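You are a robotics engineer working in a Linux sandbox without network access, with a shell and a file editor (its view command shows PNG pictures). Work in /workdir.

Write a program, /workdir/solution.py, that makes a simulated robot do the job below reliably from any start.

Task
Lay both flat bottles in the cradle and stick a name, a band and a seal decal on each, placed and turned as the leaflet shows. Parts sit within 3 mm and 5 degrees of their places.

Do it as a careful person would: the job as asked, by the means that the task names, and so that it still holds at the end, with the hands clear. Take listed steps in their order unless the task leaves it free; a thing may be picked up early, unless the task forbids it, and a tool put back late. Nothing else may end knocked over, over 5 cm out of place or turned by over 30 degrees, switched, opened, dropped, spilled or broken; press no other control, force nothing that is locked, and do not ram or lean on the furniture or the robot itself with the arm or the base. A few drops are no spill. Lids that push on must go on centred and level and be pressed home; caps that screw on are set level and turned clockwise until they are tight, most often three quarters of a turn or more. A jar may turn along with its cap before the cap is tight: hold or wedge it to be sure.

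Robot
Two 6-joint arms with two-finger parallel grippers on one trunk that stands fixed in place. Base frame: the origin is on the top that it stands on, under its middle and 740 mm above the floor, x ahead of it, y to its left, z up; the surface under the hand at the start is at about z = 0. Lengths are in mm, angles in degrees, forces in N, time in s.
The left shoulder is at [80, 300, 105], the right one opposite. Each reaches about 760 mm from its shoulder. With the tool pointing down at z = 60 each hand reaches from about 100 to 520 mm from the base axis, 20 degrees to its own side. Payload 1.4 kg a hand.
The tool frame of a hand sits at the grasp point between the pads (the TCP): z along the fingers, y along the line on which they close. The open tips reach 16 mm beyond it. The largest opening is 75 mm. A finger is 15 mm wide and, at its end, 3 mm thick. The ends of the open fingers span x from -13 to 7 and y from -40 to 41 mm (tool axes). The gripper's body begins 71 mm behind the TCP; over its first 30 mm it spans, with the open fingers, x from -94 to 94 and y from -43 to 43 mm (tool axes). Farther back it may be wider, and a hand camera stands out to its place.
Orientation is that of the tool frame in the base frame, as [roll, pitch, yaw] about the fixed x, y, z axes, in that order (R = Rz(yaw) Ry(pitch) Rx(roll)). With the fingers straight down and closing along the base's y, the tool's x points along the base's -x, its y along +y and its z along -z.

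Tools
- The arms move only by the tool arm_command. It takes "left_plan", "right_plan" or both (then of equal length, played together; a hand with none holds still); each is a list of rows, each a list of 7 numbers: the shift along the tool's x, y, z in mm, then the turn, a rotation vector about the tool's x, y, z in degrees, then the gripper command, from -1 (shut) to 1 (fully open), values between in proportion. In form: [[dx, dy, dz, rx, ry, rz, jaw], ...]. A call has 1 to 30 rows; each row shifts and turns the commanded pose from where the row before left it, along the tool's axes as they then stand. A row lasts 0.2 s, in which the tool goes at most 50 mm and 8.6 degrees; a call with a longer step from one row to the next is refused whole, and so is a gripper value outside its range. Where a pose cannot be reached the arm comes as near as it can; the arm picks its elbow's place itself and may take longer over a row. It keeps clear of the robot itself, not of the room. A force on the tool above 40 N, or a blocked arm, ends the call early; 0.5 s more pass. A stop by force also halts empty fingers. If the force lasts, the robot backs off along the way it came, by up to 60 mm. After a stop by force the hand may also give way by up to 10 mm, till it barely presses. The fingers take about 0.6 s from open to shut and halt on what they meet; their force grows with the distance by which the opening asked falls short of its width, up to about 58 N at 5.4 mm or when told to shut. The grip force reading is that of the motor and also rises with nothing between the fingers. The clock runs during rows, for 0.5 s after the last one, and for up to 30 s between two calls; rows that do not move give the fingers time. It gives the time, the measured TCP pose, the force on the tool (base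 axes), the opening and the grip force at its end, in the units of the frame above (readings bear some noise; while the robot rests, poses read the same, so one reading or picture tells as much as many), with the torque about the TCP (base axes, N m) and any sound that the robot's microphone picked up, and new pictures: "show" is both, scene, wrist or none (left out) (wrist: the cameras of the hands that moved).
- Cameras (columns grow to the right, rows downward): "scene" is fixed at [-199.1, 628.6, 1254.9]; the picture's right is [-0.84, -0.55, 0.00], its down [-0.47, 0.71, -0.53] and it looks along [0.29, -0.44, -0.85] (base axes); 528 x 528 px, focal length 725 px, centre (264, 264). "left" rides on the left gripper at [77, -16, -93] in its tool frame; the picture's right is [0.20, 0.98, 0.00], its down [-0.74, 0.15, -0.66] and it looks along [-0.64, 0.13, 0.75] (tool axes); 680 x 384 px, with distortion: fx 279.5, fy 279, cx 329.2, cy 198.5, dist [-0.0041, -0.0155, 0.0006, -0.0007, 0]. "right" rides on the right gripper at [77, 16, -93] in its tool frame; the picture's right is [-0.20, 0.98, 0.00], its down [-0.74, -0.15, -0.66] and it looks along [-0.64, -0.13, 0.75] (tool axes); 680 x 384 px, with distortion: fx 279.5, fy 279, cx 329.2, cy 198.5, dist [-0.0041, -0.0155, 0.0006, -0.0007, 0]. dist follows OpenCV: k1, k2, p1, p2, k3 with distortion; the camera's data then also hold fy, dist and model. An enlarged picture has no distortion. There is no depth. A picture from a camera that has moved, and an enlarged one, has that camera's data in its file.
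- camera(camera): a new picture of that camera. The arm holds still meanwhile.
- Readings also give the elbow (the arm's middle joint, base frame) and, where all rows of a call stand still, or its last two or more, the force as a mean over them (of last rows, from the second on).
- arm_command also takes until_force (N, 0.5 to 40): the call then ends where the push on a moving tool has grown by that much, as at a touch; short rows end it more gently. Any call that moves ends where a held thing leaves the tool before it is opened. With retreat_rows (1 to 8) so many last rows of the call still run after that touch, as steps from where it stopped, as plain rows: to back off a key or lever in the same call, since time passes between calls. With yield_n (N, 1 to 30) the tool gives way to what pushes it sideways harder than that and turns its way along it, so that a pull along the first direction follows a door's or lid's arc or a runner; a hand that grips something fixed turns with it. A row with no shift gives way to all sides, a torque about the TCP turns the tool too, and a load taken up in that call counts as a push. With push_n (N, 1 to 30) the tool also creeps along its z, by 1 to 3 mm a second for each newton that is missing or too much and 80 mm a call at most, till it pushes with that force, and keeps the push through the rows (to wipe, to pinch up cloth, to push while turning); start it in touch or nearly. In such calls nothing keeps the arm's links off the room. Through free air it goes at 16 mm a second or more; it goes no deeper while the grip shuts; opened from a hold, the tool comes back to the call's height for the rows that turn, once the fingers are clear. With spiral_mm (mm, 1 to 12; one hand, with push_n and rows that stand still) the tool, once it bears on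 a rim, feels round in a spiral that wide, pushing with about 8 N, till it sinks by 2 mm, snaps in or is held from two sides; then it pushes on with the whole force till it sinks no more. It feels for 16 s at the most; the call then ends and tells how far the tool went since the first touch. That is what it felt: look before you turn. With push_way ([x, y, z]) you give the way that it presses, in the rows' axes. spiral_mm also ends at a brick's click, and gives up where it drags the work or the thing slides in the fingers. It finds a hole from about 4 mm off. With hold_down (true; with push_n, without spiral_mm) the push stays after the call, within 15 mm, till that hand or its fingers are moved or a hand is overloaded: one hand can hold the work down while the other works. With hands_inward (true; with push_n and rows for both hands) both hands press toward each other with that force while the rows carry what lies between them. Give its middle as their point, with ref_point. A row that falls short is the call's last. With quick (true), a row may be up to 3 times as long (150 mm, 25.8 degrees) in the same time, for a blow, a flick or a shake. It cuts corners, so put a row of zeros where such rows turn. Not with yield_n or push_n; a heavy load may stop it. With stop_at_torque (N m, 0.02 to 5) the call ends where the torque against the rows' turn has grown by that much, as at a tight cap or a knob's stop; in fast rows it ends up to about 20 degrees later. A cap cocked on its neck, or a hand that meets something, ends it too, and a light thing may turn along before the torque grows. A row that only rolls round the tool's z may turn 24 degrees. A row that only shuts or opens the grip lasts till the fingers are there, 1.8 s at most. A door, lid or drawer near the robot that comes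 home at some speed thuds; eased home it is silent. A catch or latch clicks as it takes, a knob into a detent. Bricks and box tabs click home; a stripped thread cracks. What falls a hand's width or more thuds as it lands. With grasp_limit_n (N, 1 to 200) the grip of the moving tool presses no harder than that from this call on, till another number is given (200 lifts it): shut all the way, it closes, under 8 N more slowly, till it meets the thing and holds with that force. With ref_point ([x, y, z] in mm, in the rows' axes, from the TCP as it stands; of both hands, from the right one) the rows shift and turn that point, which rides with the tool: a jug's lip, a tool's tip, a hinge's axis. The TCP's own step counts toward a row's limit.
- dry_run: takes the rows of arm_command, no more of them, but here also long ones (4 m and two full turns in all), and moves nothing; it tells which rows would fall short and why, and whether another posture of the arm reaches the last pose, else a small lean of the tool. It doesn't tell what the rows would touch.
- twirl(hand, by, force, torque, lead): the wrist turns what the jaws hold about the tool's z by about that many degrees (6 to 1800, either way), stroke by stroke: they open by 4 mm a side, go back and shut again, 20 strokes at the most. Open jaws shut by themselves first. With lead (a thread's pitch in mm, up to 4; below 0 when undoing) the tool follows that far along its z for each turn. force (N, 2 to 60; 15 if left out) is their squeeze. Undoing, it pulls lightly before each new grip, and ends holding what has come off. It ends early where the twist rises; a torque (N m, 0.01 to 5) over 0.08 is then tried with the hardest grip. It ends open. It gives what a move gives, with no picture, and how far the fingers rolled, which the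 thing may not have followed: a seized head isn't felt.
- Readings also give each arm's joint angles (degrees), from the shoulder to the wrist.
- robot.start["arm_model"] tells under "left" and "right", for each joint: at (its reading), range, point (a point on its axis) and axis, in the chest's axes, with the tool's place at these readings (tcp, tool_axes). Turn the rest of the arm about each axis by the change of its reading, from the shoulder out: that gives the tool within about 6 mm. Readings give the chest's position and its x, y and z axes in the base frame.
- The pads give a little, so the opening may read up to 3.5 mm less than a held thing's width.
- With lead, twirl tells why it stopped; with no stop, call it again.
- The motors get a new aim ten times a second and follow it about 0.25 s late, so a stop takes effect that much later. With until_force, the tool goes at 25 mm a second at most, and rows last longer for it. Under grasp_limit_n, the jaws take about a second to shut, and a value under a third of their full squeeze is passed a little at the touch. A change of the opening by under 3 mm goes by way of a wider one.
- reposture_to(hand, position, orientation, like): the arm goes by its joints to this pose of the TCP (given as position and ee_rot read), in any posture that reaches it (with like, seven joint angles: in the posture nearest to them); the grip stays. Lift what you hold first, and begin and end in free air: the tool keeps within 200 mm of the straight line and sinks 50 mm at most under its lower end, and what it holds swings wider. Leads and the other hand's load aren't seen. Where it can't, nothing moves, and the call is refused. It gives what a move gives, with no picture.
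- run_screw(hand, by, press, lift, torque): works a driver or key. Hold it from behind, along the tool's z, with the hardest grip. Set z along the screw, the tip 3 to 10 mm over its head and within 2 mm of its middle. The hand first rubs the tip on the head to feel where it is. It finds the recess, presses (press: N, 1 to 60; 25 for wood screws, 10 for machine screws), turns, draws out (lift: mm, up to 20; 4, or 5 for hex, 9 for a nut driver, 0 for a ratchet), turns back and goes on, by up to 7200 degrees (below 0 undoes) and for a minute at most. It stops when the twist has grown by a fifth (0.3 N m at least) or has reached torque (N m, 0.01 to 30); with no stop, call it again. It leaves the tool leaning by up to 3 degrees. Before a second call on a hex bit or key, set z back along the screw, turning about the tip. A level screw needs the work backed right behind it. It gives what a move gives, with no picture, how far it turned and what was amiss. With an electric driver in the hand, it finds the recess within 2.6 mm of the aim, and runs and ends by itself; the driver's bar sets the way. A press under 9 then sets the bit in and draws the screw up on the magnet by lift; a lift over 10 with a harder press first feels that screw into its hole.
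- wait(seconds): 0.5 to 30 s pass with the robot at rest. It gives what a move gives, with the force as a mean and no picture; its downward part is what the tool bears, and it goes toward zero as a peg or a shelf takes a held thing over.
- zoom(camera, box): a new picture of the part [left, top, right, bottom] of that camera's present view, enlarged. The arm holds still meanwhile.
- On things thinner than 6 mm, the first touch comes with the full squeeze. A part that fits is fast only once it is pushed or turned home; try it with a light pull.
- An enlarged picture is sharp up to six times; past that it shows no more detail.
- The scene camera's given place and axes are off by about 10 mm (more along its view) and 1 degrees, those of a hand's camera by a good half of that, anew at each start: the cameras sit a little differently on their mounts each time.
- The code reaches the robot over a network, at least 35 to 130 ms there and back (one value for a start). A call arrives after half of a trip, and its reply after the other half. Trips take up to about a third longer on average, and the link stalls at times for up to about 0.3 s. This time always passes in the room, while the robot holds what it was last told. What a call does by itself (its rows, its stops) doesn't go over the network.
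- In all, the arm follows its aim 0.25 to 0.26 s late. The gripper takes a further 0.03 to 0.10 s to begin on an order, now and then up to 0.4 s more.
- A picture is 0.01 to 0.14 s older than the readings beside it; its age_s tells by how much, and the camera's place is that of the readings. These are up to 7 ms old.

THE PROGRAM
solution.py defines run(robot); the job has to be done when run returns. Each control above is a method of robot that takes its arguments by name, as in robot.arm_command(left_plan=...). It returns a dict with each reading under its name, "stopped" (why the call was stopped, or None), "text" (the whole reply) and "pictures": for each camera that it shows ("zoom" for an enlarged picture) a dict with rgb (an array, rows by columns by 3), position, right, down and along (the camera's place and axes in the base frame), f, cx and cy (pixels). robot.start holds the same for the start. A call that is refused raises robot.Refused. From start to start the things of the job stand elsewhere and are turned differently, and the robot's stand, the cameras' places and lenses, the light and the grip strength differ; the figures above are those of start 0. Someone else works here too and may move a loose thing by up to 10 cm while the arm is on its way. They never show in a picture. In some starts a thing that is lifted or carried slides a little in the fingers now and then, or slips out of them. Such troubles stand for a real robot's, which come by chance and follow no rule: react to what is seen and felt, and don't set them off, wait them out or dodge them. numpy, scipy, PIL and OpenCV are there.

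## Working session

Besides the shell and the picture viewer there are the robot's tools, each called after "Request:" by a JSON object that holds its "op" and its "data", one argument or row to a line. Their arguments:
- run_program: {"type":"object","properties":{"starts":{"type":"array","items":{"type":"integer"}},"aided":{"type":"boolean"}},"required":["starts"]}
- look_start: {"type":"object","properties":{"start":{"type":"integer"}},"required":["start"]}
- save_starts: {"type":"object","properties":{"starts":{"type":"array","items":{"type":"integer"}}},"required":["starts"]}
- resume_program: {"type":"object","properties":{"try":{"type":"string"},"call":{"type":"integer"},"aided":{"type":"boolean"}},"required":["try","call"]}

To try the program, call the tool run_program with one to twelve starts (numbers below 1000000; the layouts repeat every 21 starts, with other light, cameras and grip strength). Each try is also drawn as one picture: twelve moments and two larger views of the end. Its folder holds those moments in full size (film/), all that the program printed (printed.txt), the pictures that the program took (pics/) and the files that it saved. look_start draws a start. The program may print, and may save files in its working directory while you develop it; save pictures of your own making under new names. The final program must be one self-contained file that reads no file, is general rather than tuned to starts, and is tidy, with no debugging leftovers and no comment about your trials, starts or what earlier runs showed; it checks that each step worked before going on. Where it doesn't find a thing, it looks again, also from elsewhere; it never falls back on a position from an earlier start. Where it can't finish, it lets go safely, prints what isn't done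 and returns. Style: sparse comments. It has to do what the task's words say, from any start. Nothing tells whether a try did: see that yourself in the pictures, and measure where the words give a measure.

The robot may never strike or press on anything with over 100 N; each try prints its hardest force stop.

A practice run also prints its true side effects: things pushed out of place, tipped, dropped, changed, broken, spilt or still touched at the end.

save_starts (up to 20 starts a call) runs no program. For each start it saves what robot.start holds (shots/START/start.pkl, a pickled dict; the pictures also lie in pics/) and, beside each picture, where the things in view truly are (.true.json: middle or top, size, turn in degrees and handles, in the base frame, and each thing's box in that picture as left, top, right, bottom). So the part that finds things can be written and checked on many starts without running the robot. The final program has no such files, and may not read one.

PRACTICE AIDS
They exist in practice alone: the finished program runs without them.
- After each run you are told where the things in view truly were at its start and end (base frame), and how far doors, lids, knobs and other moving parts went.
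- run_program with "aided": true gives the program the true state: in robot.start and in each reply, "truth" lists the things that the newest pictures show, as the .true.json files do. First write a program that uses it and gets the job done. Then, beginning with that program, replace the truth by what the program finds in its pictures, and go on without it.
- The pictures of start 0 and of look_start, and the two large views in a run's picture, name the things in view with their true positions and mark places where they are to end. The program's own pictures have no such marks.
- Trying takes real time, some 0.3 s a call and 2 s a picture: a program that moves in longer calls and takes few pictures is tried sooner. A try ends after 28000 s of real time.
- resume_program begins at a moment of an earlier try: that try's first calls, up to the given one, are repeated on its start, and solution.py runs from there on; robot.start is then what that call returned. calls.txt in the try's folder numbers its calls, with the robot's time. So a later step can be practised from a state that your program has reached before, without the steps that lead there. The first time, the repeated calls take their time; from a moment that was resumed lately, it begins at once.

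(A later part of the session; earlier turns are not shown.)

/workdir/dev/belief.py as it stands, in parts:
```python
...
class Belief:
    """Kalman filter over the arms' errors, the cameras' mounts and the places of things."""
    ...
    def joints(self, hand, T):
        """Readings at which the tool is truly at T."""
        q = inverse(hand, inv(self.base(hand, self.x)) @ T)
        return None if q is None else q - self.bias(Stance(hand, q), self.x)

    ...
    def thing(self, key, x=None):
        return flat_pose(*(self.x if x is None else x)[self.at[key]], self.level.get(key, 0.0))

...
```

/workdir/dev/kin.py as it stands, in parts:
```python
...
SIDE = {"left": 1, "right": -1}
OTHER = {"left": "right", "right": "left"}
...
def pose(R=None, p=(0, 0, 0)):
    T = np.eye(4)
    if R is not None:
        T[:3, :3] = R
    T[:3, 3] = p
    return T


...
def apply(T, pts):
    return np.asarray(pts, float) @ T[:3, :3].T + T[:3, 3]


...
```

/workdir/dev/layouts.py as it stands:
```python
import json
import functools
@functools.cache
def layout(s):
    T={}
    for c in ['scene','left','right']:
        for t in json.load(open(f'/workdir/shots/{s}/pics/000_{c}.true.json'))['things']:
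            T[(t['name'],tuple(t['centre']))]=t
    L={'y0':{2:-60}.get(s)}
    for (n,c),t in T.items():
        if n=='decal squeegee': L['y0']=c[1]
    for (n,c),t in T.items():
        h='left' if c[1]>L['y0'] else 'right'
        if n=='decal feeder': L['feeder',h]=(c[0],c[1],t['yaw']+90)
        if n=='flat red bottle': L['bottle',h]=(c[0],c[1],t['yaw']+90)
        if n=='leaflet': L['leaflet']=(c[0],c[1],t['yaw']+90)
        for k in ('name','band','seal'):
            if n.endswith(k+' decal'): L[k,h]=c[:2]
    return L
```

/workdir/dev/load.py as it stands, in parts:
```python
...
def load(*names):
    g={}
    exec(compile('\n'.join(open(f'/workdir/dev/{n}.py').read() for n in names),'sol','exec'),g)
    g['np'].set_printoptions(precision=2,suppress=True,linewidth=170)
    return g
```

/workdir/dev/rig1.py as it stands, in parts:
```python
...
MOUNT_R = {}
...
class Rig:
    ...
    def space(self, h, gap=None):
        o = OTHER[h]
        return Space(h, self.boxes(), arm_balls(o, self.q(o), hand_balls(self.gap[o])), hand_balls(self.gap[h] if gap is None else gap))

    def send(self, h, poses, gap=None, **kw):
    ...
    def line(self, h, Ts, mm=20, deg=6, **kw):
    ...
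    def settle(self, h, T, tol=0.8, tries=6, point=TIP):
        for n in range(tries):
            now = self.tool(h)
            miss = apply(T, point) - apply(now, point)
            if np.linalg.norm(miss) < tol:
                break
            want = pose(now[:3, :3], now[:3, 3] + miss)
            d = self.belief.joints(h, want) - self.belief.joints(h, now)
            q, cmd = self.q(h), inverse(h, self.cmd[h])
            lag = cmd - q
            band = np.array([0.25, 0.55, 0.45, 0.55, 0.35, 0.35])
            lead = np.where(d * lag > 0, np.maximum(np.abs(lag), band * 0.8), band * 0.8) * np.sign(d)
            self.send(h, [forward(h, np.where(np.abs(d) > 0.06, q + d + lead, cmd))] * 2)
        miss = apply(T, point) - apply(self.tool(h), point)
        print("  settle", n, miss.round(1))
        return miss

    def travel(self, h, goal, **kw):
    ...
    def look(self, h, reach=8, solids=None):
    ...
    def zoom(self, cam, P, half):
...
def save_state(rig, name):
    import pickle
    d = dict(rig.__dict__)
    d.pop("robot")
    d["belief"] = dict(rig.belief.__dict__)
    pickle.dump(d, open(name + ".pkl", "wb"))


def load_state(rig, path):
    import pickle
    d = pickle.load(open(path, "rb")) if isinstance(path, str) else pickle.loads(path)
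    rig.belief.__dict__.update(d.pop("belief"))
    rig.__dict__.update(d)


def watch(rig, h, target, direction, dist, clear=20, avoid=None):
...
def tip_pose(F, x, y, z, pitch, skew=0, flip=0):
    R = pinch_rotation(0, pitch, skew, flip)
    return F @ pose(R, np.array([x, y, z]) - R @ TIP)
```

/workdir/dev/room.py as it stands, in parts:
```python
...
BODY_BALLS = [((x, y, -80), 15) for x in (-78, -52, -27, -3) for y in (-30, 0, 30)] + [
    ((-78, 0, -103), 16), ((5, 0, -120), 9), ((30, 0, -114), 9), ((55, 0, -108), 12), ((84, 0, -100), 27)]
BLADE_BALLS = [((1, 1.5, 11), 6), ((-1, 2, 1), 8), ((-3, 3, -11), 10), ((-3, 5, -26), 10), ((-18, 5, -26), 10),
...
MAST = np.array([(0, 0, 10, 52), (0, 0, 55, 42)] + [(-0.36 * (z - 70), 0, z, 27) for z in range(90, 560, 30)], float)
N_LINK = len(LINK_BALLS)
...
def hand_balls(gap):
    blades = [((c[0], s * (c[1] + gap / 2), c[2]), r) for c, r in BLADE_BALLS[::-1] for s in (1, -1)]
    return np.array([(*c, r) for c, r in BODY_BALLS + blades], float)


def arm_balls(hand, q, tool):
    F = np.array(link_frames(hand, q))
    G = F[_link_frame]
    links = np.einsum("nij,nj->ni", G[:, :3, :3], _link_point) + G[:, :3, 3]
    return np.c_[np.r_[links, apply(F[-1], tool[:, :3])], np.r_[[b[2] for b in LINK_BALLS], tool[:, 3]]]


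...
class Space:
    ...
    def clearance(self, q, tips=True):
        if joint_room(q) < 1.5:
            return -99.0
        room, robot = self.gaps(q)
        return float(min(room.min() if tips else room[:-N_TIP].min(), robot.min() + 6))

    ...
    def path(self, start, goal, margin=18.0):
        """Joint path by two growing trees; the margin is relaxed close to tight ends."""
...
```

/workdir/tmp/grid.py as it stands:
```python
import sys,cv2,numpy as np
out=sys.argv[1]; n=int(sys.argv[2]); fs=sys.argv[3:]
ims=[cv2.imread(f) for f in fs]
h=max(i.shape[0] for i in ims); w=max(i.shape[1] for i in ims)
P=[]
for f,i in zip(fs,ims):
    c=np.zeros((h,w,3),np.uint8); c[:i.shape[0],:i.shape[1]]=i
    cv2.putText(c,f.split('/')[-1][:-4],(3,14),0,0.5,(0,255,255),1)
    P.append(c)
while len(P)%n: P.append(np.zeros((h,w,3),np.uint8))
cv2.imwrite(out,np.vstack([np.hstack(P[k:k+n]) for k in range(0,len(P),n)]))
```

```bash
cd /workdir && cat dev/load.py; cat mk.sh; cat > tmp/d1.py <<'EOF'
import sys; sys.path.insert(0,'dev')
from load import load; globals().update(load('kin','room'))
import pickle,re,collections
np.set_printoptions(precision=1,suppress=True,linewidth=170)
D=pickle.load(open('runs/012_start4/dry.pkl','rb'))
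c=collections.Counter()
for h,kind,qs,k,t,qo in D:
    c[(h,kind,re.sub(r'[-\d.]+','#',t)[:230])]+=1
for k,v in c.most_common(20): print(v,k)
EOF
python3 tmp/d1.py
```

```text
import sys,os
def load(*names):
    g={}
    exec(compile('\n'.join(open(f'/workdir/dev/{n}.py').read() for n in names),'sol','exec'),g)
    g['np'].set_printoptions(precision=2,suppress=True,linewidth=170)
    return g
cd /workdir; cat dev/kin.py dev/room.py dev/cam.py dev/edge.py dev/things.py dev/belief.py dev/rig1.py tmp/exp.py > solution.py
38 ('left', 'self', 'every row is in reach')
23 ('left', 'arm', 'left hand would fall short: row #, #, #, #, #, #, #, #, #, #, #, #, #, #, #, # (row #: the arm would meet the other arm; short by # mm and # degrees; no clear posture reaches the last pose from here; it does with the tool turned b')
20 ('right', 'self', 'every row is in reach')
14 ('left', 'self', "left hand would fall short: row #, #, #, #, #, #, #, # (row #: the arm would meet the robot's body; short by # mm and # degrees; no clear posture reaches the last pose from here; it does with the tool turned by [#, #, #] degrees a")
14 ('left', 'arm', 'every row is in reach')
13 ('left', 'self', "left hand would fall short: row #, # (row #: the arm would meet the robot's body; short by # mm and # degrees; no clear posture reaches the last pose from here; it does with the tool turned by [#, #, #] degrees about the base axes")
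13 ('left', 'self', "left hand would fall short: row #, #, #, #, #, #, #, #, # (row #: the arm would meet the robot's body; short by # mm and # degrees; no clear posture reaches the last pose from here; it does with the tool turned by [#, #, #] degree")
13 ('left', 'arm', 'left hand would fall short: row #, #, #, #, #, #, #, #, # (row #: the arm would meet the other arm; short by # mm and # degrees; no clear posture reaches the last pose from here; it does with the tool turned by [#, #, #] degrees a')
12 ('left', 'arm', 'left hand would fall short: row #, #, #, #, #, #, #, #, #, #, #, #, #, #, #, #, # (row #: the arm would meet the other arm; short by # mm and # degrees; no clear posture reaches the last pose from here; it does with the tool turne')
11 ('left', 'self', "left hand would fall short: row #, #, #, #, #, #, #, #, #, # (row #: the arm would meet the robot's body; short by # mm and # degrees; no clear posture reaches the last pose from here; it does with the tool turned by [#, #, #] deg")
11 ('left', 'arm', 'left hand would fall short: row #, #, #, #, #, #, #, #, #, #, #, #, #, #, #, #, # (row #: the arm would meet the other arm; short by # mm and # degrees; another posture of the arm reaches the last pose)')
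10 ('left', 'self', "left hand would fall short: row #, #, #, #, # (row #: the arm would meet the robot's body; short by # mm and # degrees; no clear posture reaches the last pose from here; it does with the tool turned by [#, #, #] degrees about the ")
10 ('left', 'self', "left hand would fall short: row #, #, #, #, #, # (row #: the arm would meet the robot's body; short by # mm and # degrees; no clear posture reaches the last pose from here; it does with the tool turned by [#, #, #] degrees about t")
10 ('left', 'arm', 'left hand would fall short: row #, #, #, #, #, #, #, #, #, #, #, #, #, #, #, #, #, # (row #: the arm would meet the other arm; short by # mm and # degrees; another posture of the arm reaches the last pose)')
9 ('left', 'self', "left hand would fall short: row #, #, #, #, #, #, # (row #: the arm would meet the robot's body; short by # mm and # degrees; no clear posture reaches the last pose from here; it does with the tool turned by [#, #, #] degrees abou")
9 ('left', 'self', "left hand would fall short: row #, #, #, # (row #: the arm would meet the robot's body; short by # mm and # degrees; no clear posture reaches the last pose from here; it does with the tool turned by [#, #, #] degrees about the bas")
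8 ('left', 'self', "left hand would fall short: row #, #, #, #, #, #, #, #, #, #, #, # (row #: the arm would meet the robot's body; short by # mm and # degrees; no clear posture reaches the last pose from here; it does with the tool turned by [#, #, ")
8 ('left', 'self', "left hand would fall short: row # (row #: the arm would meet the robot's body; short by # mm and # degrees; no clear posture reaches the last pose from here; it does with the tool turned by [#, #, #] degrees about the base axes)")
8 ('right', 'self', "right hand would fall short: row #, #, #, #, # (row #: the arm would meet the robot's body; short by # mm and # degrees; no clear posture reaches the last pose from here; it does with the tool turned by [#, #, #] degrees about the")
7 ('left', 'self', "left hand would fall short: row #, #, #, #, #, # (row #: the arm would meet the robot's body; short by # mm and # degrees; no clear posture reaches the last pose from here)")
```

```bash
cd /workdir && cat > tmp/d2.py <<'EOF'
import sys; sys.path.insert(0,'dev')
from load import load; globals().update(load('kin','room'))
import pickle,re,collections
np.set_printoptions(precision=1,suppress=True,linewidth=170)
D=pickle.load(open('runs/012_start4/dry.pkl','rb'))
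tool=hand_balls(15)
def pair(a,b):
    d=np.sqrt(((a[:,None,:3]-b[None,:,:3])**2).sum(2))-a[:,3:]-b[:,3]
    i,j=np.unravel_index(d.argmin(),d.shape); return d[i,j],i,j
def best(h,q,qo):
    b=arm_balls(h,q,tool); o=arm_balls(OTHER[h],qo,tool)
    g=pair(b[2:],MAST); c=[(g[0],'mast',g[1]+2,g[2])]
    g=pair(b[13:],b[:7]); c.append((g[0],'own',g[1]+13,g[2]))
    g=pair(b[N_LINK:],b[7:11]); c.append((g[0],'fore',g[1]+N_LINK,g[2]+7))
    g=pair(b,o); c.append((g[0],'arm',g[1],g[2]))
    return min(c)
R=collections.defaultdict(list)
for h,kind,qs,k,t,qo in D:
    if k is None:
        g=min(best(h,q,qo) for q in qs); R[g[1],'ok'].append((round(g[0]),int(g[2]),int(g[3])))
    else:
        g=best(h,qs[k],qo); g0=best(h,qs[k-1],qo)
        R[g[1],'fail'].append((round(g[0]),round(g0[0]),int(g[2]),int(g[3]),h[0],'A' if 'other arm' in t else 'B' if 'body' in t else '?'))
for k,v in R.items():
    print(k,len(v)); print(sorted(v,reverse=True)[:60] if k[1]=='fail' else sorted(v)[:30])
for i,b in enumerate(tool): print(i+N_LINK,b,end='; ')
EOF
python3 tmp/d2.py
```

```text
('own', 'fail') 168
[(37, 37, 35, 2, 'l', 'B'), (17, 23, 52, 1, 'r', 'B'), (13, 15, 35, 2, 'r', 'B'), (12, 17, 50, 1, 'r', 'B'), (7, 10, 39, 1, 'l', 'B'), (6, 10, 51, 1, 'r', 'B'), (6, 9, 47, 1, 'l', 'B'), (6, 7, 35, 2, 'l', 'B'), (5, 11, 51, 1, 'l', 'B'), (5, 11, 46, 1, 'l', 'B'), (4, 10, 50, 1, 'l', 'B'), (4, 10, 50, 1, 'l', 'B'), (4, 10, 30, 1, 'r', 'B'), (4, 9, 52, 1, 'l', 'B'), (4, 9, 50, 1, 'r', 'B'), (4, 9, 46, 1, 'r', 'B'), (4, 9, 46, 1, 'l', 'B'), (4, 8, 45, 1, 'r', 'B'), (4, 8, 35, 1, 'r', 'B'), (4, 7, 35, 2, 'l', 'B'), (4, 7, 35, 1, 'l', 'B'), (4, 7, 21, 1, 'r', 'B'), (4, 5, 35, 2, 'r', 'B'), (3, 9, 52, 1, 'l', 'B'), (3, 7, 24, 1, 'l', 'B'), (3, 6, 44, 1, 'l', 'B'), (3, 6, 19, 1, 'l', 'B'), (2, 9, 28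, 1, 'r', 'B'), (2, 8, 53, 1, 'r', 'B'), (2, 7, 30, 1, 'l', 'B'), (2, 6, 21, 1, 'r', 'B'), (2, 5, 44, 1, 'l', 'B'), (2, 5, 35, 1, 'l', 'B'), (2, 5, 21, 1, 'r', 'B'), (2, 5, 19, 1, 'l', 'B'), (2, 4, 24, 1, 'l', 'B'), (2, 3, 35, 2, 'r', 'B'), (1, 6, 21, 1, 'r', 'B'), (1, 5, 28, 1, 'r', 'B'), (1, 4, 35, 1, 'l', 'B'), (1, 3, 35, 2, 'r', 'B'), (1, 2, 35, 2, 'r', 'B'), (1, 2, 35, 2, 'l', 'B'), (0, 5, 35, 2, 'l', 'B'), (0, 4, 51, 1, 'r', 'B'), (0, 3, 35, 1, 'l', 'B'), (0, 3, 35, 1, 'l', 'B'), (0, 3, 19, 1, 'r', 'B'), (0, 2, 35, 2, 'r', 'B'), (0, 2, 35, 1, 'l', 'B'), (0, 2, 17, 1, 'r', 'B'), (-1, 5, 54, 1, 'l', 'B'), (-1, 5, 28, 1, 'r', 'B'), (-1, 3, 35, 2, 'l', 'B'), (-1, 3, 35, 1, 'l', 'B'), (-1, 2, 35, 2, 'l', 'B'), (-1, 2, 35, 1, 'r', 'B'), (-1, 2, 35, 1, 'l', 'B'), (-1, 1, 19, 1, 'r', 'B'), (-1, 1, 19, 1, 'r', 'B')]
('own', 'ok') 34
[(-31, 35, 1), (-24, 35, 2), (-23, 35, 1), (-21, 35, 2), (-21, 35, 2), (-21, 35, 3), (-20, 35, 1), (-20, 35, 1), (-19, 35, 2), (-18, 35, 1), (-18, 35, 2), (-17, 35, 1), (-16, 35, 1), (-16, 35, 2), (-16, 35, 2), (-16, 35, 3), (-15, 35, 1), (-15, 35, 2), (-15, 35, 2), (-14, 35, 1), (-14, 35, 3), (-12, 35, 2), (-11, 35, 2), (-11, 35, 2), (-10, 35, 1), (-10, 35, 2), (-10, 35, 2), (-10, 35, 2), (-10, 35, 2), (-10, 35, 2)]
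('mast', 'fail') 114
[(10, 15, 20, 3, 'l', 'B'), (7, 12, 19, 1, 'l', 'B'), (7, 10, 16, 6, 'r', 'B'), (7, 9, 37, 3, 'l', 'B'), (7, 8, 19, 4, 'l', 'B'), (6, 10, 20, 5, 'r', 'B'), (5, 7, 20, 4, 'l', 'B'), (5, 7, 11, 10, 'l', 'B'), (4, 9, 19, 2, 'l', 'B'), (4, 7, 35, 3, 'l', 'B'), (4, 6, 19, 5, 'l', 'B'), (4, 6, 19, 5, 'l', 'B'), (3, 10, 35, 3, 'r', 'B'), (3, 9, 31, 3, 'l', 'B'), (3, 9, 21, 2, 'r', 'B'), (3, 6, 21, 5, 'l', 'B'), (3, 6, 21, 4, 'r', 'B'), (3, 6, 19, 4, 'l', 'B'), (3, 5, 56, 1, 'r', 'B'), (3, 5, 35, 5, 'l', 'B'), (3, 5, 19, 4, 'l', 'B'), (2, 5, 20, 6, 'r', 'B'), (2, 5, 19, 5, 'r', 'B'), (2, 5, 19, 5, 'l', 'B'), (2, 4, 57, 1, 'l', 'B'), (2, 4, 19, 4, 'l', 'B'), (2, 4, 19, 4, 'l', 'B'), (1, 10, 35, 2, 'r', 'B'), (1, 4, 56, 1, 'l', 'B'), (1, 4, 21, 4, 'r', 'B'), (0, 4, 21, 3, 'r', 'B'), (0, 4, 19, 4, 'l', 'B'), (-1, 6, 35, 3, 'l', 'B'), (-1, 4, 15, 8, 'r', 'B'), (-1, 3, 19, 4, 'l', 'B'), (-1, 2, 55, 1, 'l', 'B'), (-1, 2, 21, 1, 'r', 'B'), (-1, 1, 21, 3, 'r', 'B'), (-1, 1, 16, 6, 'l', 'B'), (-2, 2, 35, 5, 'l', 'B'), (-2, 2, 15, 8, 'l', 'B'), (-2, 2, 14, 7, 'r', 'B'), (-2, 1, 35, 4, 'l', 'B'), (-2, 0, 16, 7, 'l', 'B'), (-3, 3, 19, 3, 'l', 'B'), (-3, 1, 31, 5, 'l', 'B'), (-3, 1, 16, 5, 'l', 'B'), (-3, 0, 35, 3, 'r', 'B'), (-3, -1, 35, 5, 'l', 'B'), (-4, 5, 27, 3, 'r', 'B'), (-4, 1, 56, 1, 'l', 'B'), (-4, 0, 35, 5, 'l', 'B'), (-4, -1, 35, 5, 'l', 'B'), (-4, -1, 31, 5, 'l', 'B'), (-4, -1, 19, 6, 'l', 'B'), (-4, -1, 19, 3, 'l', 'B'), (-4, -2, 19, 3, 'l', 'B'), (-5, 0, 56, 1, 'r', 'B'), (-5, -1, 35, 4, 'l', 'B'), (-5, -2, 35, 6, 'l', 'B')]
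('mast', 'ok') 24
[(-34, 15, 7), (-34, 35, 5), (-32, 19, 4), (-31, 15, 7), (-30, 14, 3), (-26, 16, 8), (-24, 16, 5), (-24, 19, 5), (-22, 15, 7), (-18, 15, 5), (-17, 35, 6), (-16, 15, 4), (-16, 57, 1), (-15, 35, 3), (-14, 55, 1), (-13, 35, 4), (-12, 19, 3), (-11, 15, 7), (-11, 35, 5), (-10, 15, 8), (-10, 35, 2), (-9, 14, 8), (-9, 35, 3), (-9, 35, 5)]
('arm', 'fail') 146
[(8, 12, 12, 20, 'l', 'A'), (6, 7, 12, 15, 'l', 'A'), (4, 7, 15, 20, 'l', 'A'), (0, 2, 15, 15, 'l', 'A'), (0, 1, 12, 15, 'l', 'A'), (0, 0, 15, 15, 'l', 'A'), (-1, 4, 15, 21, 'l', 'A'), (-1, 3, 14, 21, 'l', 'A'), (-2, 0, 15, 15, 'l', 'A'), (-3, 0, 12, 15, 'l', 'A'), (-3, -1, 15, 15, 'l', 'A'), (-3, -2, 14, 15, 'l', 'A'), (-4, 0, 12, 15, 'l', 'A'), (-4, -1, 15, 15, 'l', 'A'), (-4, -2, 14, 15, 'l', 'A'), (-4, -2, 12, 15, 'l', 'A'), (-5, -1, 13, 15, 'l', 'A'), (-5, -2, 15, 15, 'l', 'A'), (-5, -2, 12, 15, 'l', 'A'), (-6, 1, 13, 15, 'l', 'A'), (-6, -3, 15, 15, 'l', 'A'), (-6, -4, 15, 15, 'l', 'A'), (-7, 3, 15, 19, 'l', 'A'), (-7, -2, 15, 21, 'l', 'A'), (-7, -2, 15, 15, 'l', 'A'), (-7, -3, 15, 15, 'l', 'A'), (-7, -3, 13, 15, 'l', 'A'), (-7, -4, 12, 15, 'l', 'A'), (-7, -6, 15, 15, 'l', 'A'), (-7, -9, 12, 15, 'l', 'A'), (-8, 0, 13, 15, 'l', 'A'), (-8, -1, 35, 18, 'l', 'A'), (-8, -1, 14, 15, 'l', 'A'), (-8, -2, 15, 21, 'l', 'A'), (-8, -2, 15, 15, 'l', 'A'), (-8, -3, 12, 15, 'l', 'A'), (-8, -5, 12, 15, 'l', 'A'), (-9, 0, 15, 20, 'l', 'A'), (-9, -6, 15, 15, 'l', 'A'), (-9, -6, 15, 15, 'l', 'A'), (-9, -6, 15, 15, 'l', 'A'), (-9, -7, 12, 15, 'l', 'A'), (-10, -2, 14, 15, 'l', 'A'), (-10, -5, 16, 15, 'l', 'A'), (-10, -5, 15, 15, 'l', 'A'), (-10, -6, 13, 15, 'l', 'A'), (-10, -7, 15, 15, 'l', 'A'), (-10, -9, 28, 19, 'l', 'A'), (-11, -6, 15, 15, 'l', 'A'), (-11, -6, 15, 15, 'l', 'A'), (-11, -8, 15, 15, 'l', 'A'), (-11, -9, 14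, 15, 'l', 'A'), (-12, -2, 15, 15, 'l', 'A'), (-12, -4, 15, 15, 'l', 'A'), (-12, -4, 14, 15, 'l', 'A'), (-13, -4, 14, 15, 'l', 'A'), (-13, -8, 14, 15, 'l', 'A'), (-13, -9, 15, 15, 'l', 'A'), (-14, -6, 15, 15, 'l', 'A'), (-14, -9, 16, 15, 'l', 'A')]
('arm', 'ok') 14
[(-35, 35, 31), (-34, 35, 41), (-33, 35, 38), (-32, 35, 38), (-30, 35, 24), (-30, 35, 36), (-27, 35, 37), (-24, 19, 37), (-22, 35, 21), (-21, 35, 21), (-15, 21, 19), (-14, 12, 15), (-14, 12, 15), (-14, 35, 21)]
19 [-78. -30. -80.  15.]; 20 [-78.   0. -80.  15.]; 21 [-78.  30. -80.  15.]; 22 [-52. -30. -80.  15.]; 23 [-52.   0. -80.  15.]; 24 [-52.  30. -80.  15.]; 25 [-27. -30. -80.  15.]; 26 [-27.   0. -80.  15.]; 27 [-27.  30. -80.  15.]; 28 [ -3. -30. -80.  15.]; 29 [ -3.   0. -80.  15.]; 30 [ -3.  30. -80.  15.]; 31 [ -78.    0. -103.   16.]; 32 [   5.    0. -120.    9.]; 33 [  30.    0. -114.    9.]; 34 [  55.    0. -108.   12.]; 35 [  84.    0. -100.   27.]; 36 [-75.   17.5 -64.   11. ]; 37 [-75.  -17.5 -64.   11. ]; 38 [-52.   17.5 -58.   13. ]; 39 [-52.  -17.5 -58.   13. ]; 40 [-28.   17.5 -60.   13. ]; 41 [-28.  -17.5 -60.   13. ]; 42 [ -3.   17.5 -60.   12. ]; 43 [ -3.  -17.5 -60.   12. ]; 44 [-28.   15.5 -43.   13. ]; 45 [-28.  -15.5 -43.   13. ]; 46 [ -3.   15.5 -43.   11. ]; 47 [ -3.  -15.5 -43.   11. ]; 48 [-18.   12.5 -26.   10. ]; 49 [-18.  -12.5 -26.   10. ]; 50 [ -3.   12.5 -26.   10. ]; 51 [ -3.  -12.5 -26.   10. ]; 52 [ -3.   10.5 -11.   10. ]; 53 [ -3.  -10.5 -11.   10. ]; 54 [-1.   9.5  1.   8. ]; 55 [-1.  -9.5  1.   8. ]; 56 [ 1.  9. 11.  6.]; 57 [ 1. -9. 11.  6.]; 
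```

```bash
cd /workdir && ls runs/010_start4 runs/010_start4/pics runs/011_start4/pics | head -80; cat runs/010_start4/printed.txt | tail -40; python3 -c "
import sys; sys.path.insert(0,'dev')
from layouts import layout
for s in range(20): print(s,layout(s))"
```

```text
runs/010_start4:
calls.txt
film
film.png
pics
printed.txt
s1.pkl
solution.py

runs/010_start4/pics:
000_left.json
000_left.png
000_right.json
000_right.png
000_scene.json
000_scene.png
002_left.json
002_left.png
004_left.json
004_left.png
007_left.json
007_left.png
009_left.json
009_left.png
011_right.json
011_right.png
014_right.json
014_right.png
016_right.json
016_right.png
019_right.json
019_right.png
021_left.json
021_left.png
027_left.json
027_left.png
031_left.json
031_left.png
033_left.json
033_left.png
042_left.json
042_left.png
047_left.json
047_left.png
051_right.json
051_right.png
054_right.json
054_right.png
058_right.json
058_right.png
060_right.json
060_right.png
064_right.json
064_right.png
068_right.json
068_right.png

runs/011_start4/pics:
074_left.json
074_left.png
077_right.json
077_right.png
086_left.json
086_left.png
087_zoom.json
087_zoom.png
/workdir/runs/010_start4 ['.link', 'solution.py', 'printed.txt', 'pics'] True
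look left {'cradle': [213, 281], ('feeder', 'left'): [220, 220], ('feeder', 'right'): [68, 82]} 6.8 [-0.2  4.   4.3]
look left {'cradle': [229, 287], ('feeder', 'left'): [10, 21], ('feeder', 'right'): [69, 71]} 5.4 [-4.1  1.  -2.5]
look left {'cradle': [247, 351], ('feeder', 'right'): [7, 8]} 3.8 [-2.9 -1.1 -2.9]
look left {'cradle': [45, 75], ('feeder', 'left'): [177, 204]} 2.2 [ 1.  -1.9 -0.8]
look right {'cradle': [172, 248], ('feeder', 'left'): [43, 80], ('feeder', 'right'): [215, 216]} 14.1 [-5.4 -1.7  7.1]
look right {'cradle': [196, 277], ('feeder', 'left'): [87, 104], ('feeder', 'right'): [56, 64]} 5.7 [-5.4  0.7 -2.8]
look right {'cradle': [222, 272], ('feeder', 'right'): [55, 58]} 3.8 [0.4 3.4 1.2]
look right {'cradle': [39, 44], ('feeder', 'right'): [211, 212]} 5.7 [2.5 0.3 1.1]
[   1.71    0.85   -1.93   -0.32   -1.43    0.06   -0.08    0.73    0.13   -0.34    0.59    2.77   -0.      0.06    0.06    0.52    0.46    0.41   -0.15   -0.06   -0.05
   -0.09   -0.05   -0.09    0.98    4.18   -6.37    0.04    0.59   -0.36    0.03   -0.     -0.05   -0.      0.01   -0.01   -4.67   -4.51   -4.87    0.4    -1.32   -0.08
   -0.15   -0.06   -0.22   -1.69   -2.07    3.49   -0.      0.11    0.03    0.52    0.49    0.4    -0.13   -0.06   -0.01   -0.08   -0.05   -0.07   -1.54   -1.97  -10.34
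   -0.55   -0.4     0.74    0.01   -0.02   -0.06   -0.04   -0.04    0.02    0.      0.      0.      0.      0.      0.    165.07  -60.28    0.02  314.    345.     12.
  270.   -455.     19.    298.83 -231.71   -6.91  229.07  176.24   -4.35]
look left {} 0.0 [0. 0. 0.]
  settle 3 [-0.1  0.4  0.1]
57.8 49.8
look left {'cradle': [107, 310], ('feeder', 'left'): [153, 157], ('feeder', 'right'): [91, 105]} 2.0 [ 1.1 -0.1 -0.1]
  settle 5 [-0.1  0.6  0. ]
[ 0.7  -0.07  3.42] [0.8, -0.5, 4.0]
look right {('feeder', 'right'): [54, 61]} 1.4 [0.6 0.2 1.6]
  settle 1 [1.2 0.3 0.7]
57.8 49.7
look right {'cradle': [26, 321], ('feeder', 'left'): [8, 9], ('feeder', 'right'): [10, 20]} 1.5 [ 0.1  0.6 -1.1]
  settle 1 [-0.1 -0.2  0.4]
[-0.45  0.43  3.96] [-0.1, -0.1, 5.0]
0 {'y0': -60.0, ('bottle', 'left'): (265.0, 335.0, 30.0), ('band', 'left'): (239.0, 124.0), ('name', 'left'): (265.0, 91.0), ('seal', 'left'): (282.0, 49.0), ('bottle', 'right'): (325.0, -428.0, 0.0), ('band', 'right'): (217.0, -252.0), ('name', 'right'): (213.0, -293.0), ('seal', 'right'): (197.0, -335.0), ('feeder', 'right'): (244.0, -303.0, -13.0), 'leaflet': (511.0, -38.0, -7.0), ('feeder', 'left'): (294.0, 105.0, 30.0)}
1 {'y0': -10.0, ('bottle', 'left'): (241.0, 342.0, 28.0), ('band', 'left'): (232.0, 172.0), ('name', 'left'): (261.0, 143.0), ('seal', 'left'): (283.0, 103.0), ('bottle', 'right'): (241.0, -416.0, 33.0), ('name', 'right'): (287.0, -233.0), ('seal', 'right'): (270.0, -275.0), ('feeder', 'right'): (318.0, -244.0, -14.0), ('feeder', 'left'): (289.0, 160.0, 37.0), 'leaflet': (496.0, 77.0, -7.0)}
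2 {'y0': -60, ('bottle', 'left'): (293.0, 352.0, 13.0), ('band', 'left'): (187.0, 242.0), ('name', 'left'): (167.0, 205.0), ('seal', 'left'): (135.0, 173.0), ('bottle', 'right'): (167.0, -470.0, 16.0), ('band', 'right'): (208.0, -270.0), ('name', 'right'): (224.0, -308.0), ('seal', 'right'): (229.0, -353.0), ('feeder', 'right'): (256.0, -303.0, 14.0), ('feeder', 'left'): (191.0, 183.0, -37.0), 'leaflet': (488.0, -57.0, 4.0)}
3 {'y0': -60.0, ('bottle', 'left'): (280.0, 294.0, -8.0), ('band', 'left'): (129.0, 201.0), ('name', 'left'): (142.0, 161.0), ('seal', 'left'): (143.0, 116.0), ('bottle', 'right'): (299.0, -386.0, -13.0), ('band', 'right'): (274.0, -153.0), ('name', 'right'): (263.0, -193.0), ('seal', 'right'): (239.0, -231.0), ('feeder', 'right'): (291.0, -209.0, -24.0), ('feeder', 'left'): (174.0, 163.0, 9.0), 'leaflet': (502.0, -46.0, 4.0)}
4 {'y0': -60.0, ('bottle', 'left'): (314.0, 345.0, 12.0), ('band', 'left'): (194.0, 223.0), ('name', 'left'): (197.0, 182.0), ('seal', 'left'): (187.0, 138.0), ('bottle', 'right'): (270.0, -455.0, 19.0), ('band', 'right'): (266.0, -183.0), ('name', 'right'): (267.0, -225.0), ('seal', 'right'): (255.0, -269.0), ('feeder', 'right'): (299.0, -232.0, -7.0), ('feeder', 'left'): (229.0, 176.0, -4.0), 'leaflet': (512.0, -58.0, 3.0)}
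5 {'y0': -10.0, ('bottle', 'left'): (250.0, 411.0, -12.0), ('band', 'left'): (253.0, 213.0), ('name', 'left'): (263.0, 173.0), ('seal', 'left'): (262.0, 128.0), ('bottle', 'right'): (214.0, -400.0, 14.0), ('band', 'right'): (170.0, -208.0), ('name', 'right'): (178.0, -248.0), ('feeder', 'left'): (296.0, 174.0, 6.0), ('feeder', 'right'): (211.0, -250.0, 3.0), 'leaflet': (508.0, 80.0, -6.0)}
6 {'y0': 40.0, ('bottle', 'left'): (137.0, 461.0, 14.0), ('band', 'left'): (273.0, 319.0), ('name', 'left'): (267.0, 278.0), ('seal', 'left'): (249.0, 236.0), ('bottle', 'right'): (302.0, -356.0, 15.0), ('band', 'right'): (211.0, -155.0), ('name', 'right'): (221.0, -196.0), ('seal', 'right'): (219.0, -241.0), ('feeder', 'left'): (297.0, 266.0, -16.0), 'leaflet': (504.0, 72.0, 5.0), ('feeder', 'right'): (253.0, -196.0, 5.0)}
7 {'y0': -60.0, ('bottle', 'left'): (345.0, 309.0, 31.0), ('band', 'left'): (83.0, 162.0), ('name', 'left'): (112.0, 132.0), ('seal', 'left'): (133.0, 92.0), ('bottle', 'right'): (247.0, -464.0, 29.0), ('band', 'right'): (207.0, -276.0), ('name', 'right'): (237.0, -305.0), ('seal', 'right'): (259.0, -344.0), ('feeder', 'right'): (264.0, -287.0, 37.0), ('feeder', 'left'): (140.0, 148.0, 35.0), 'leaflet': (485.0, -1.0, -7.0)}
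8 {'y0': 40.0, ('bottle', 'left'): (241.0, 347.0, 25.0), ('band', 'left'): (231.0, 229.0), ('name', 'left'): (244.0, 190.0), ('seal', 'left'): (246.0, 145.0), ('bottle', 'right'): (356.0, -270.0, 26.0), ('band', 'right'): (117.0, -165.0), ('name', 'right'): (123.0, -206.0), ('seal', 'right'): (118.0, -251.0), ('feeder', 'left'): (277.0, 193.0, 11.0), ('feeder', 'right'): (156.0, -208.0, 1.0), 'leaflet': (448.0, 37.0, 1.0)}
9 {'y0': -60.0, ('bottle', 'left'): (248.0, 301.0, 2.0), ('band', 'left'): (121.0, 226.0), ('name', 'left'): (125.0, 185.0), ('seal', 'left'): (118.0, 140.0), ('bottle', 'right'): (318.0, -441.0, -2.0), ('band', 'right'): (278.0, -254.0), ('name', 'right'): (272.0, -295.0), ('seal', 'right'): (253.0, -336.0), ('feeder', 'right'): (302.0, -307.0, -17.0), ('feeder', 'left'): (158.0, 181.0, -2.0), 'leaflet': (530.0, -30.0, 2.0)}
10 {'y0': -60.0, ('bottle', 'left'): (255.0, 325.0, -1.0), ('band', 'left'): (210.0, 227.0), ('name', 'left'): (203.0, 186.0), ('seal', 'left'): (183.0, 145.0), ('bottle', 'right'): (272.0, -406.0, -16.0), ('band', 'right'): (260.0, -179.0), ('name', 'right'): (261.0, -220.0), ('seal', 'right'): (250.0, -264.0), ('feeder', 'right'): (293.0, -227.0, -7.0), ('feeder', 'left'): (233.0, 173.0, -18.0), 'leaflet': (492.0, -56.0, 3.0)}
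11 {'y0': 40.0, ('bottle', 'left'): (135.0, 467.0, -3.0), ('band', 'left'): (240.0, 317.0), ('name', 'left'): (257.0, 280.0), ('seal', 'left'): (265.0, 235.0), ('bottle', 'right'): (297.0, -353.0, 33.0), ('band', 'right'): (163.0, -134.0), ('name', 'right'): (163.0, -175.0), ('seal', 'right'): (149.0, -219.0), ('feeder', 'left'): (289.0, 286.0, 17.0), ('feeder', 'right'): (194.0, -183.0, -9.0), 'leaflet': (488.0, 77.0, 4.0)}
12 {'y0': -60.0, ('bottle', 'left'): (271.0, 341.0, 22.0), ('band', 'left'): (255.0, 206.0), ('name', 'left'): (273.0, 169.0), ('seal', 'left'): (282.0, 124.0), ('bottle', 'right'): (115.0, -485.0, 11.0), ('band', 'right'): (268.0, -185.0), ('name', 'right'): (281.0, -224.0), ('seal', 'right'): (282.0, -270.0), ('feeder', 'right'): (313.0, -222.0, 9.0), ('feeder', 'left'): (305.0, 176.0, 18.0), 'leaflet': (530.0, -24.0, 1.0)}
13 {'y0': 40.0, ('bottle', 'left'): (129.0, 470.0, -16.0), ('band', 'left'): (215.0, 257.0), ('name', 'left'): (242.0, 226.0), ('seal', 'left'): (261.0, 185.0), ('bottle', 'right'): (279.0, -267.0, 7.0), ('band', 'right'): (294.0, -77.0), ('name', 'right'): (291.0, -118.0), ('seal', 'right'): (276.0, -161.0), ('feeder', 'left'): (271.0, 241.0, 32.0), ('feeder', 'right'): (323.0, -128.0, -12.0), 'leaflet': (513.0, 109.0, -1.0)}
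14 {'y0': 40.0, ('bottle', 'left'): (120.0, 464.0, -19.0), ('band', 'left'): (297.0, 292.0), ('name', 'left'): (302.0, 251.0), ('seal', 'left'): (295.0, 206.0), ('bottle', 'right'): (324.0, -354.0, -2.0), ('band', 'right'): (209.0, -145.0), ('name', 'right'): (206.0, -186.0), ('seal', 'right'): (190.0, -229.0), ('feeder', 'left'): (334.0, 247.0, -1.0), ('feeder', 'right'): (237.0, -196.0, -13.0), 'leaflet': (507.0, 36.0, 1.0)}
15 {'y0': -60.0, ('bottle', 'left'): (211.0, 353.0, -25.0), ('band', 'left'): (122.0, 204.0), ('name', 'left'): (147.0, 171.0), ('seal', 'left'): (164.0, 129.0), ('bottle', 'right'): (288.0, -381.0, -30.0), ('band', 'right'): (292.0, -177.0), ('name', 'right'): (294.0, -218.0), ('seal', 'right'): (284.0, -262.0), ('feeder', 'right'): (326.0, -224.0, -5.0), ('feeder', 'left'): (177.0, 184.0, 30.0), 'leaflet': (496.0, -4.0, -1.0)}
16 {'y0': 40.0, ('bottle', 'left'): (250.0, 444.0, -10.0), ('band', 'left'): (232.0, 341.0), ('name', 'left'): (226.0, 301.0), ('seal', 'left'): (207.0, 259.0), ('bottle', 'right'): (329.0, -350.0, -12.0), ('band', 'right'): (223.0, -137.0), ('name', 'right'): (203.0, -173.0), ('seal', 'right'): (172.0, -206.0), ('feeder', 'left'): (256.0, 288.0, -17.0), ('feeder', 'right'): (228.0, -195.0, -36.0), 'leaflet': (481.0, 42.0, -3.0)}
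17 {'y0': -60.0, ('bottle', 'left'): (248.0, 346.0, 17.0), ('band', 'left'): (265.0, 222.0), ('name', 'left'): (274.0, 182.0), ('seal', 'left'): (271.0, 136.0), ('bottle', 'right'): (232.0, -425.0, -29.0), ('band', 'right'): (258.0, -171.0), ('name', 'right'): (252.0, -213.0), ('seal', 'right'): (234.0, -254.0), ('feeder', 'right'): (283.0, -224.0, -16.0), ('feeder', 'left'): (307.0, 181.0, 4.0), 'leaflet': (525.0, 30.0, -2.0)}
18 {'y0': 40.0, ('bottle', 'left'): (279.0, 387.0, 43.0), ('band', 'left'): (234.0, 226.0), ('name', 'left'): (248.0, 187.0), ('seal', 'left'): (251.0, 141.0), ('bottle', 'right'): (243.0, -385.0, 18.0), ('band', 'right'): (208.0, -181.0), ('name', 'right'): (229.0, -217.0), ('seal', 'right'): (240.0, -261.0), 'leaflet': (496.0, 167.0, -5.0), ('feeder', 'left'): (281.0, 190.0, 11.0), ('feeder', 'right'): (260.0, -208.0, 22.0)}
19 {'y0': 40.0, ('bottle', 'left'): (229.0, 364.0, 8.0), ('band', 'left'): (244.0, 223.0), ('name', 'left'): (270.0, 191.0), ('seal', 'left'): (288.0, 149.0), ('bottle', 'right'): (302.0, -304.0, -4.0), ('band', 'right'): (133.0, -131.0), ('name', 'right'): (158.0, -164.0), ('seal', 'right'): (174.0, -206.0), ('feeder', 'left'): (300.0, 204.0, 30.0), 'leaflet': (516.0, 125.0, -1.0), ('feeder', 'right'): (188.0, -151.0, 28.0)}
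```

View /workdir/start0/pics/000_scene.png

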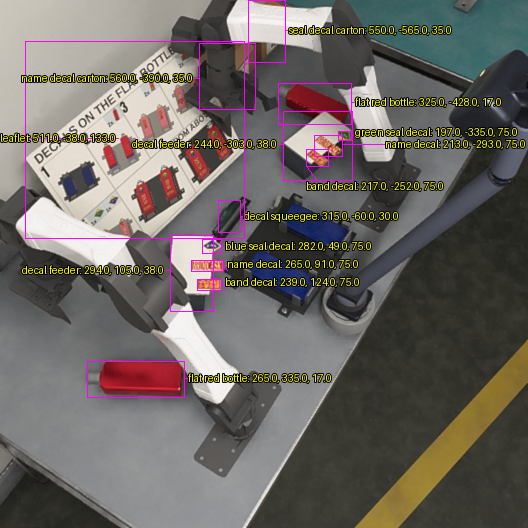

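```bash
cd /workdir && python3 - <<'EOF'
import re
s=open('dev/room.py').read()
s=s.replace("((55, 0, -108), 12), ((84, 0, -100), 27)]","((55, 0, -108), 12), ((80, 0, -100), 22)]")
s=s.replace("robot.min() + 6))","robot.min() - 4))")
open('dev/room.py','w').write(s)
s=open('dev/rig1.py').read()
s=s.replace("            want = pose(now[:3, :3], now[:3, 3] + miss)\n","            if np.linalg.norm(miss) > 15:\n                break\n            want = pose(now[:3, :3], now[:3, 3] + miss)\n")
open('dev/rig1.py','w').write(s)
EOF
cat > tmp/d3.py <<'EOF'
import sys; sys.path.insert(0,'dev')
from load import load; globals().update(load('kin','room','cam','edge','things','belief','rig1'))
rig=Rig.__new__(Rig); rig.belief=Belief(MOUNT_R); load_state(rig,'runs/010_start4/s1.pkl'); B=rig.belief
for h in SIDE:
  F=B.thing(('feeder',h)); sp=rig.space(h,20)
  for al in (35,45,55,60,65,70,80):
    for flip in (0,1):
        out=[]
        for sk in (-40,-20,0,20,40):
            c=[]
            for x,z in ((-75,90),(-52,75)):
                q=B.joints(h,tip_pose(F,x,3,z,al,sk,flip))
                c.append(-99 if q is None else sp.clearance(q,False))
            out.append(round(min(c)))
        print(h,al,flip,out)
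EOF
python3 tmp/d3.py
```

```text
left 35 0 [-99, -29, -35, -22, -99]
left 35 1 [-99, -99, -99, -99, -99]
left 45 0 [-99, -15, -17, -2, -99]
left 45 1 [-99, -99, -99, -99, -99]
left 55 0 [-4, 6, 3, 9, -99]
left 55 1 [-16, -24, -99, -99, -99]
left 60 0 [2, 16, 12, 16, -99]
left 60 1 [-15, -19, -99, -99, -99]
left 65 0 [8, 24, 22, 22, -99]
left 65 1 [-13, -13, -99, -99, -99]
left 70 0 [14, 29, 30, 23, -99]
left 70 1 [-10, -7, -99, -99, -99]
left 80 0 [25, 31, 32, 25, -99]
left 80 1 [-5, 5, -99, -99, -99]
right 35 0 [-99, -99, -99, -99, 2]
right 35 1 [-99, 14, 15, 18, -99]
right 45 0 [-99, -99, -99, 11, 4]
right 45 1 [-99, 17, 23, 19, 12]
right 55 0 [-99, -99, -99, 14, 5]
right 55 1 [-99, 19, 25, 21, 13]
right 60 0 [-99, -99, -99, 15, 5]
right 60 1 [-99, 21, 26, 22, 14]
right 65 0 [-99, -99, -99, 16, 6]
right 65 1 [-99, 22, 27, 24, 16]
right 70 0 [-99, -99, -99, 17, 6]
right 70 1 [-99, 24, 29, 25, 17]
right 80 0 [-99, -99, 29, 19, 8]
right 80 1 [-99, 26, 31, 28, 19]
```

```bash
cd /workdir && cat > tmp/exp.py <<'EOF'
def run(robot):
    np.set_printoptions(precision=2,suppress=True,linewidth=170)
    rig=Rig(robot); load_state(rig,'/workdir/runs/010_start4/s1.pkl'); B=rig.belief
    h,o='left','right'
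    F=B.thing(('feeder',h)); al=65; sa,ca=math.sin(math.radians(al)),math.cos(math.radians(al))
    P=lambda x,z,g: tip_pose(F,x+g/2*sa,3,z+g/2*ca,al)
    rig.send(h,[rig.cmd[h]],gap=36)
    rig.travel(h,B.joints(h,P(-78,90,36))); rig.look(h)
    tg=apply(F,(-48,3,82))
    rig.travel(o,watch(rig,o,tg,(0.1,1,-0.3),230)); rig.look(o)
    Z=lambda: rig.zoom(o,tg,34)
    rig.line(h,P(-72,66,36)); rig.settle(h,P(-72,66,36)); rig.look(h); Z(); rig.zoom(h,tg-(0,0,10),35)
    save_state(rig,'s2')
EOF
sh mk.sh
```

```text
(no output)
```

Request:
{"op": "resume_program", "data": {
  "try": "010_start4",
  "call": 59,
  "aided": true
}}

```text
start 4: the program ran to its end; ended at 83 s after 12 calls; force stops 0; side effects: none; picture: runs/013_start4/film.png
truly, at the start (base frame, mm): flat red bottle middle [314.0, 345.0, 17.0], turned -78.0 degrees; band decal middle [194.0, 223.0, 75.0], turned -4.0 degrees; name decal middle [197.0, 182.0, 75.0], turned -94.0 degrees; blue seal decal middle [187.0, 138.0, 75.0], turned -4.0 degrees; flat red bottle middle [270.0, -455.0, 17.0], turned -71.0 degrees; band decal middle [266.0, -183.0, 75.0], turned -7.0 degrees; name decal middle [267.0, -225.0, 75.0], turned -97.0 degrees; green seal decal middle [255.0, -269.0, 75.0], turned -7.0 degrees; decal feeder middle [299.0, -232.0, 38.0], turned -97.0 degrees; name decal carton middle [560.0, -390.0, 35.0], turned -87.0 degrees; decal feeder middle [229.0, 176.0, 38.0], turned -94.0 degrees; leaflet middle [512.0, -58.0, 133.0], turned -87.0 degrees; decal squeegee middle [315.0, -60.0, 30.0], turned -90.0 degrees; seal decal carton middle [550.0, -565.0, 35.0], turned -95.0 degrees
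truly, at the end (base frame, mm): flat red bottle middle [167.0, 8.0, 43.0], turned -90.0 degrees; band decal middle [194.0, 223.0, 75.0], turned -4.0 degrees; name decal middle [197.0, 182.0, 75.0], turned -94.0 degrees; blue seal decal middle [187.0, 138.0, 75.0], turned -4.0 degrees; flat red bottle middle [169.0, -128.0, 43.0], turned -90.0 degrees; band decal middle [266.0, -183.0, 75.0], turned -7.0 degrees; name decal middle [267.0, -225.0, 75.0], turned -97.0 degrees; green seal decal middle [255.0, -269.0, 75.0], turned -7.0 degrees; decal feeder middle [229.0, 176.0, 38.0], turned -94.0 degrees; decal squeegee middle [315.0, -60.0, 30.0], turned -90.0 degrees; leaflet middle [512.0, -58.0, 133.0], turned -87.0 degrees; decal feeder middle [299.0, -232.0, 38.0], turned -97.0 degrees
look left {'cradle': [17, 57], ('feeder', 'left'): [161, 207]} 2.7 [0.5 0.3 0.1]
look right {('feeder', 'left'): [116, 149]} 0.5 [0.3 0.  0.2]
  settle 3 [ 0.5 -0.5 -0.3]
look left {'cradle': [20, 40], ('feeder', 'left'): [161, 222]} 0.7 [0.1 0.1 0.2]
```

```bash
cd /workdir && ls runs/013_start4/pics; cat runs/013_start4/calls.txt | tail -14; cd runs/013_start4/pics; python3 /workdir/tmp/grid.py /workdir/tmp/a.png 2 $(ls *.png | tail -4)
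```

```text
075_left.json
075_left.png
077_right.json
077_right.png
083_left.json
083_left.png
084_zoom.json
084_zoom.png
085_zoom.json
085_zoom.png
58 68.0 s camera
59 69.8 s arm_command
60 70.9 s arm_command
61 74.3 s arm_command
62 74.4 s camera
63 79.2 s arm_command
64 79.2 s camera
65 80.2 s arm_command
66 81.2 s arm_command
67 82.2 s arm_command
68 83.1 s arm_command
69 83.2 s camera
70 83.3 s zoom
71 83.4 s zoom
```

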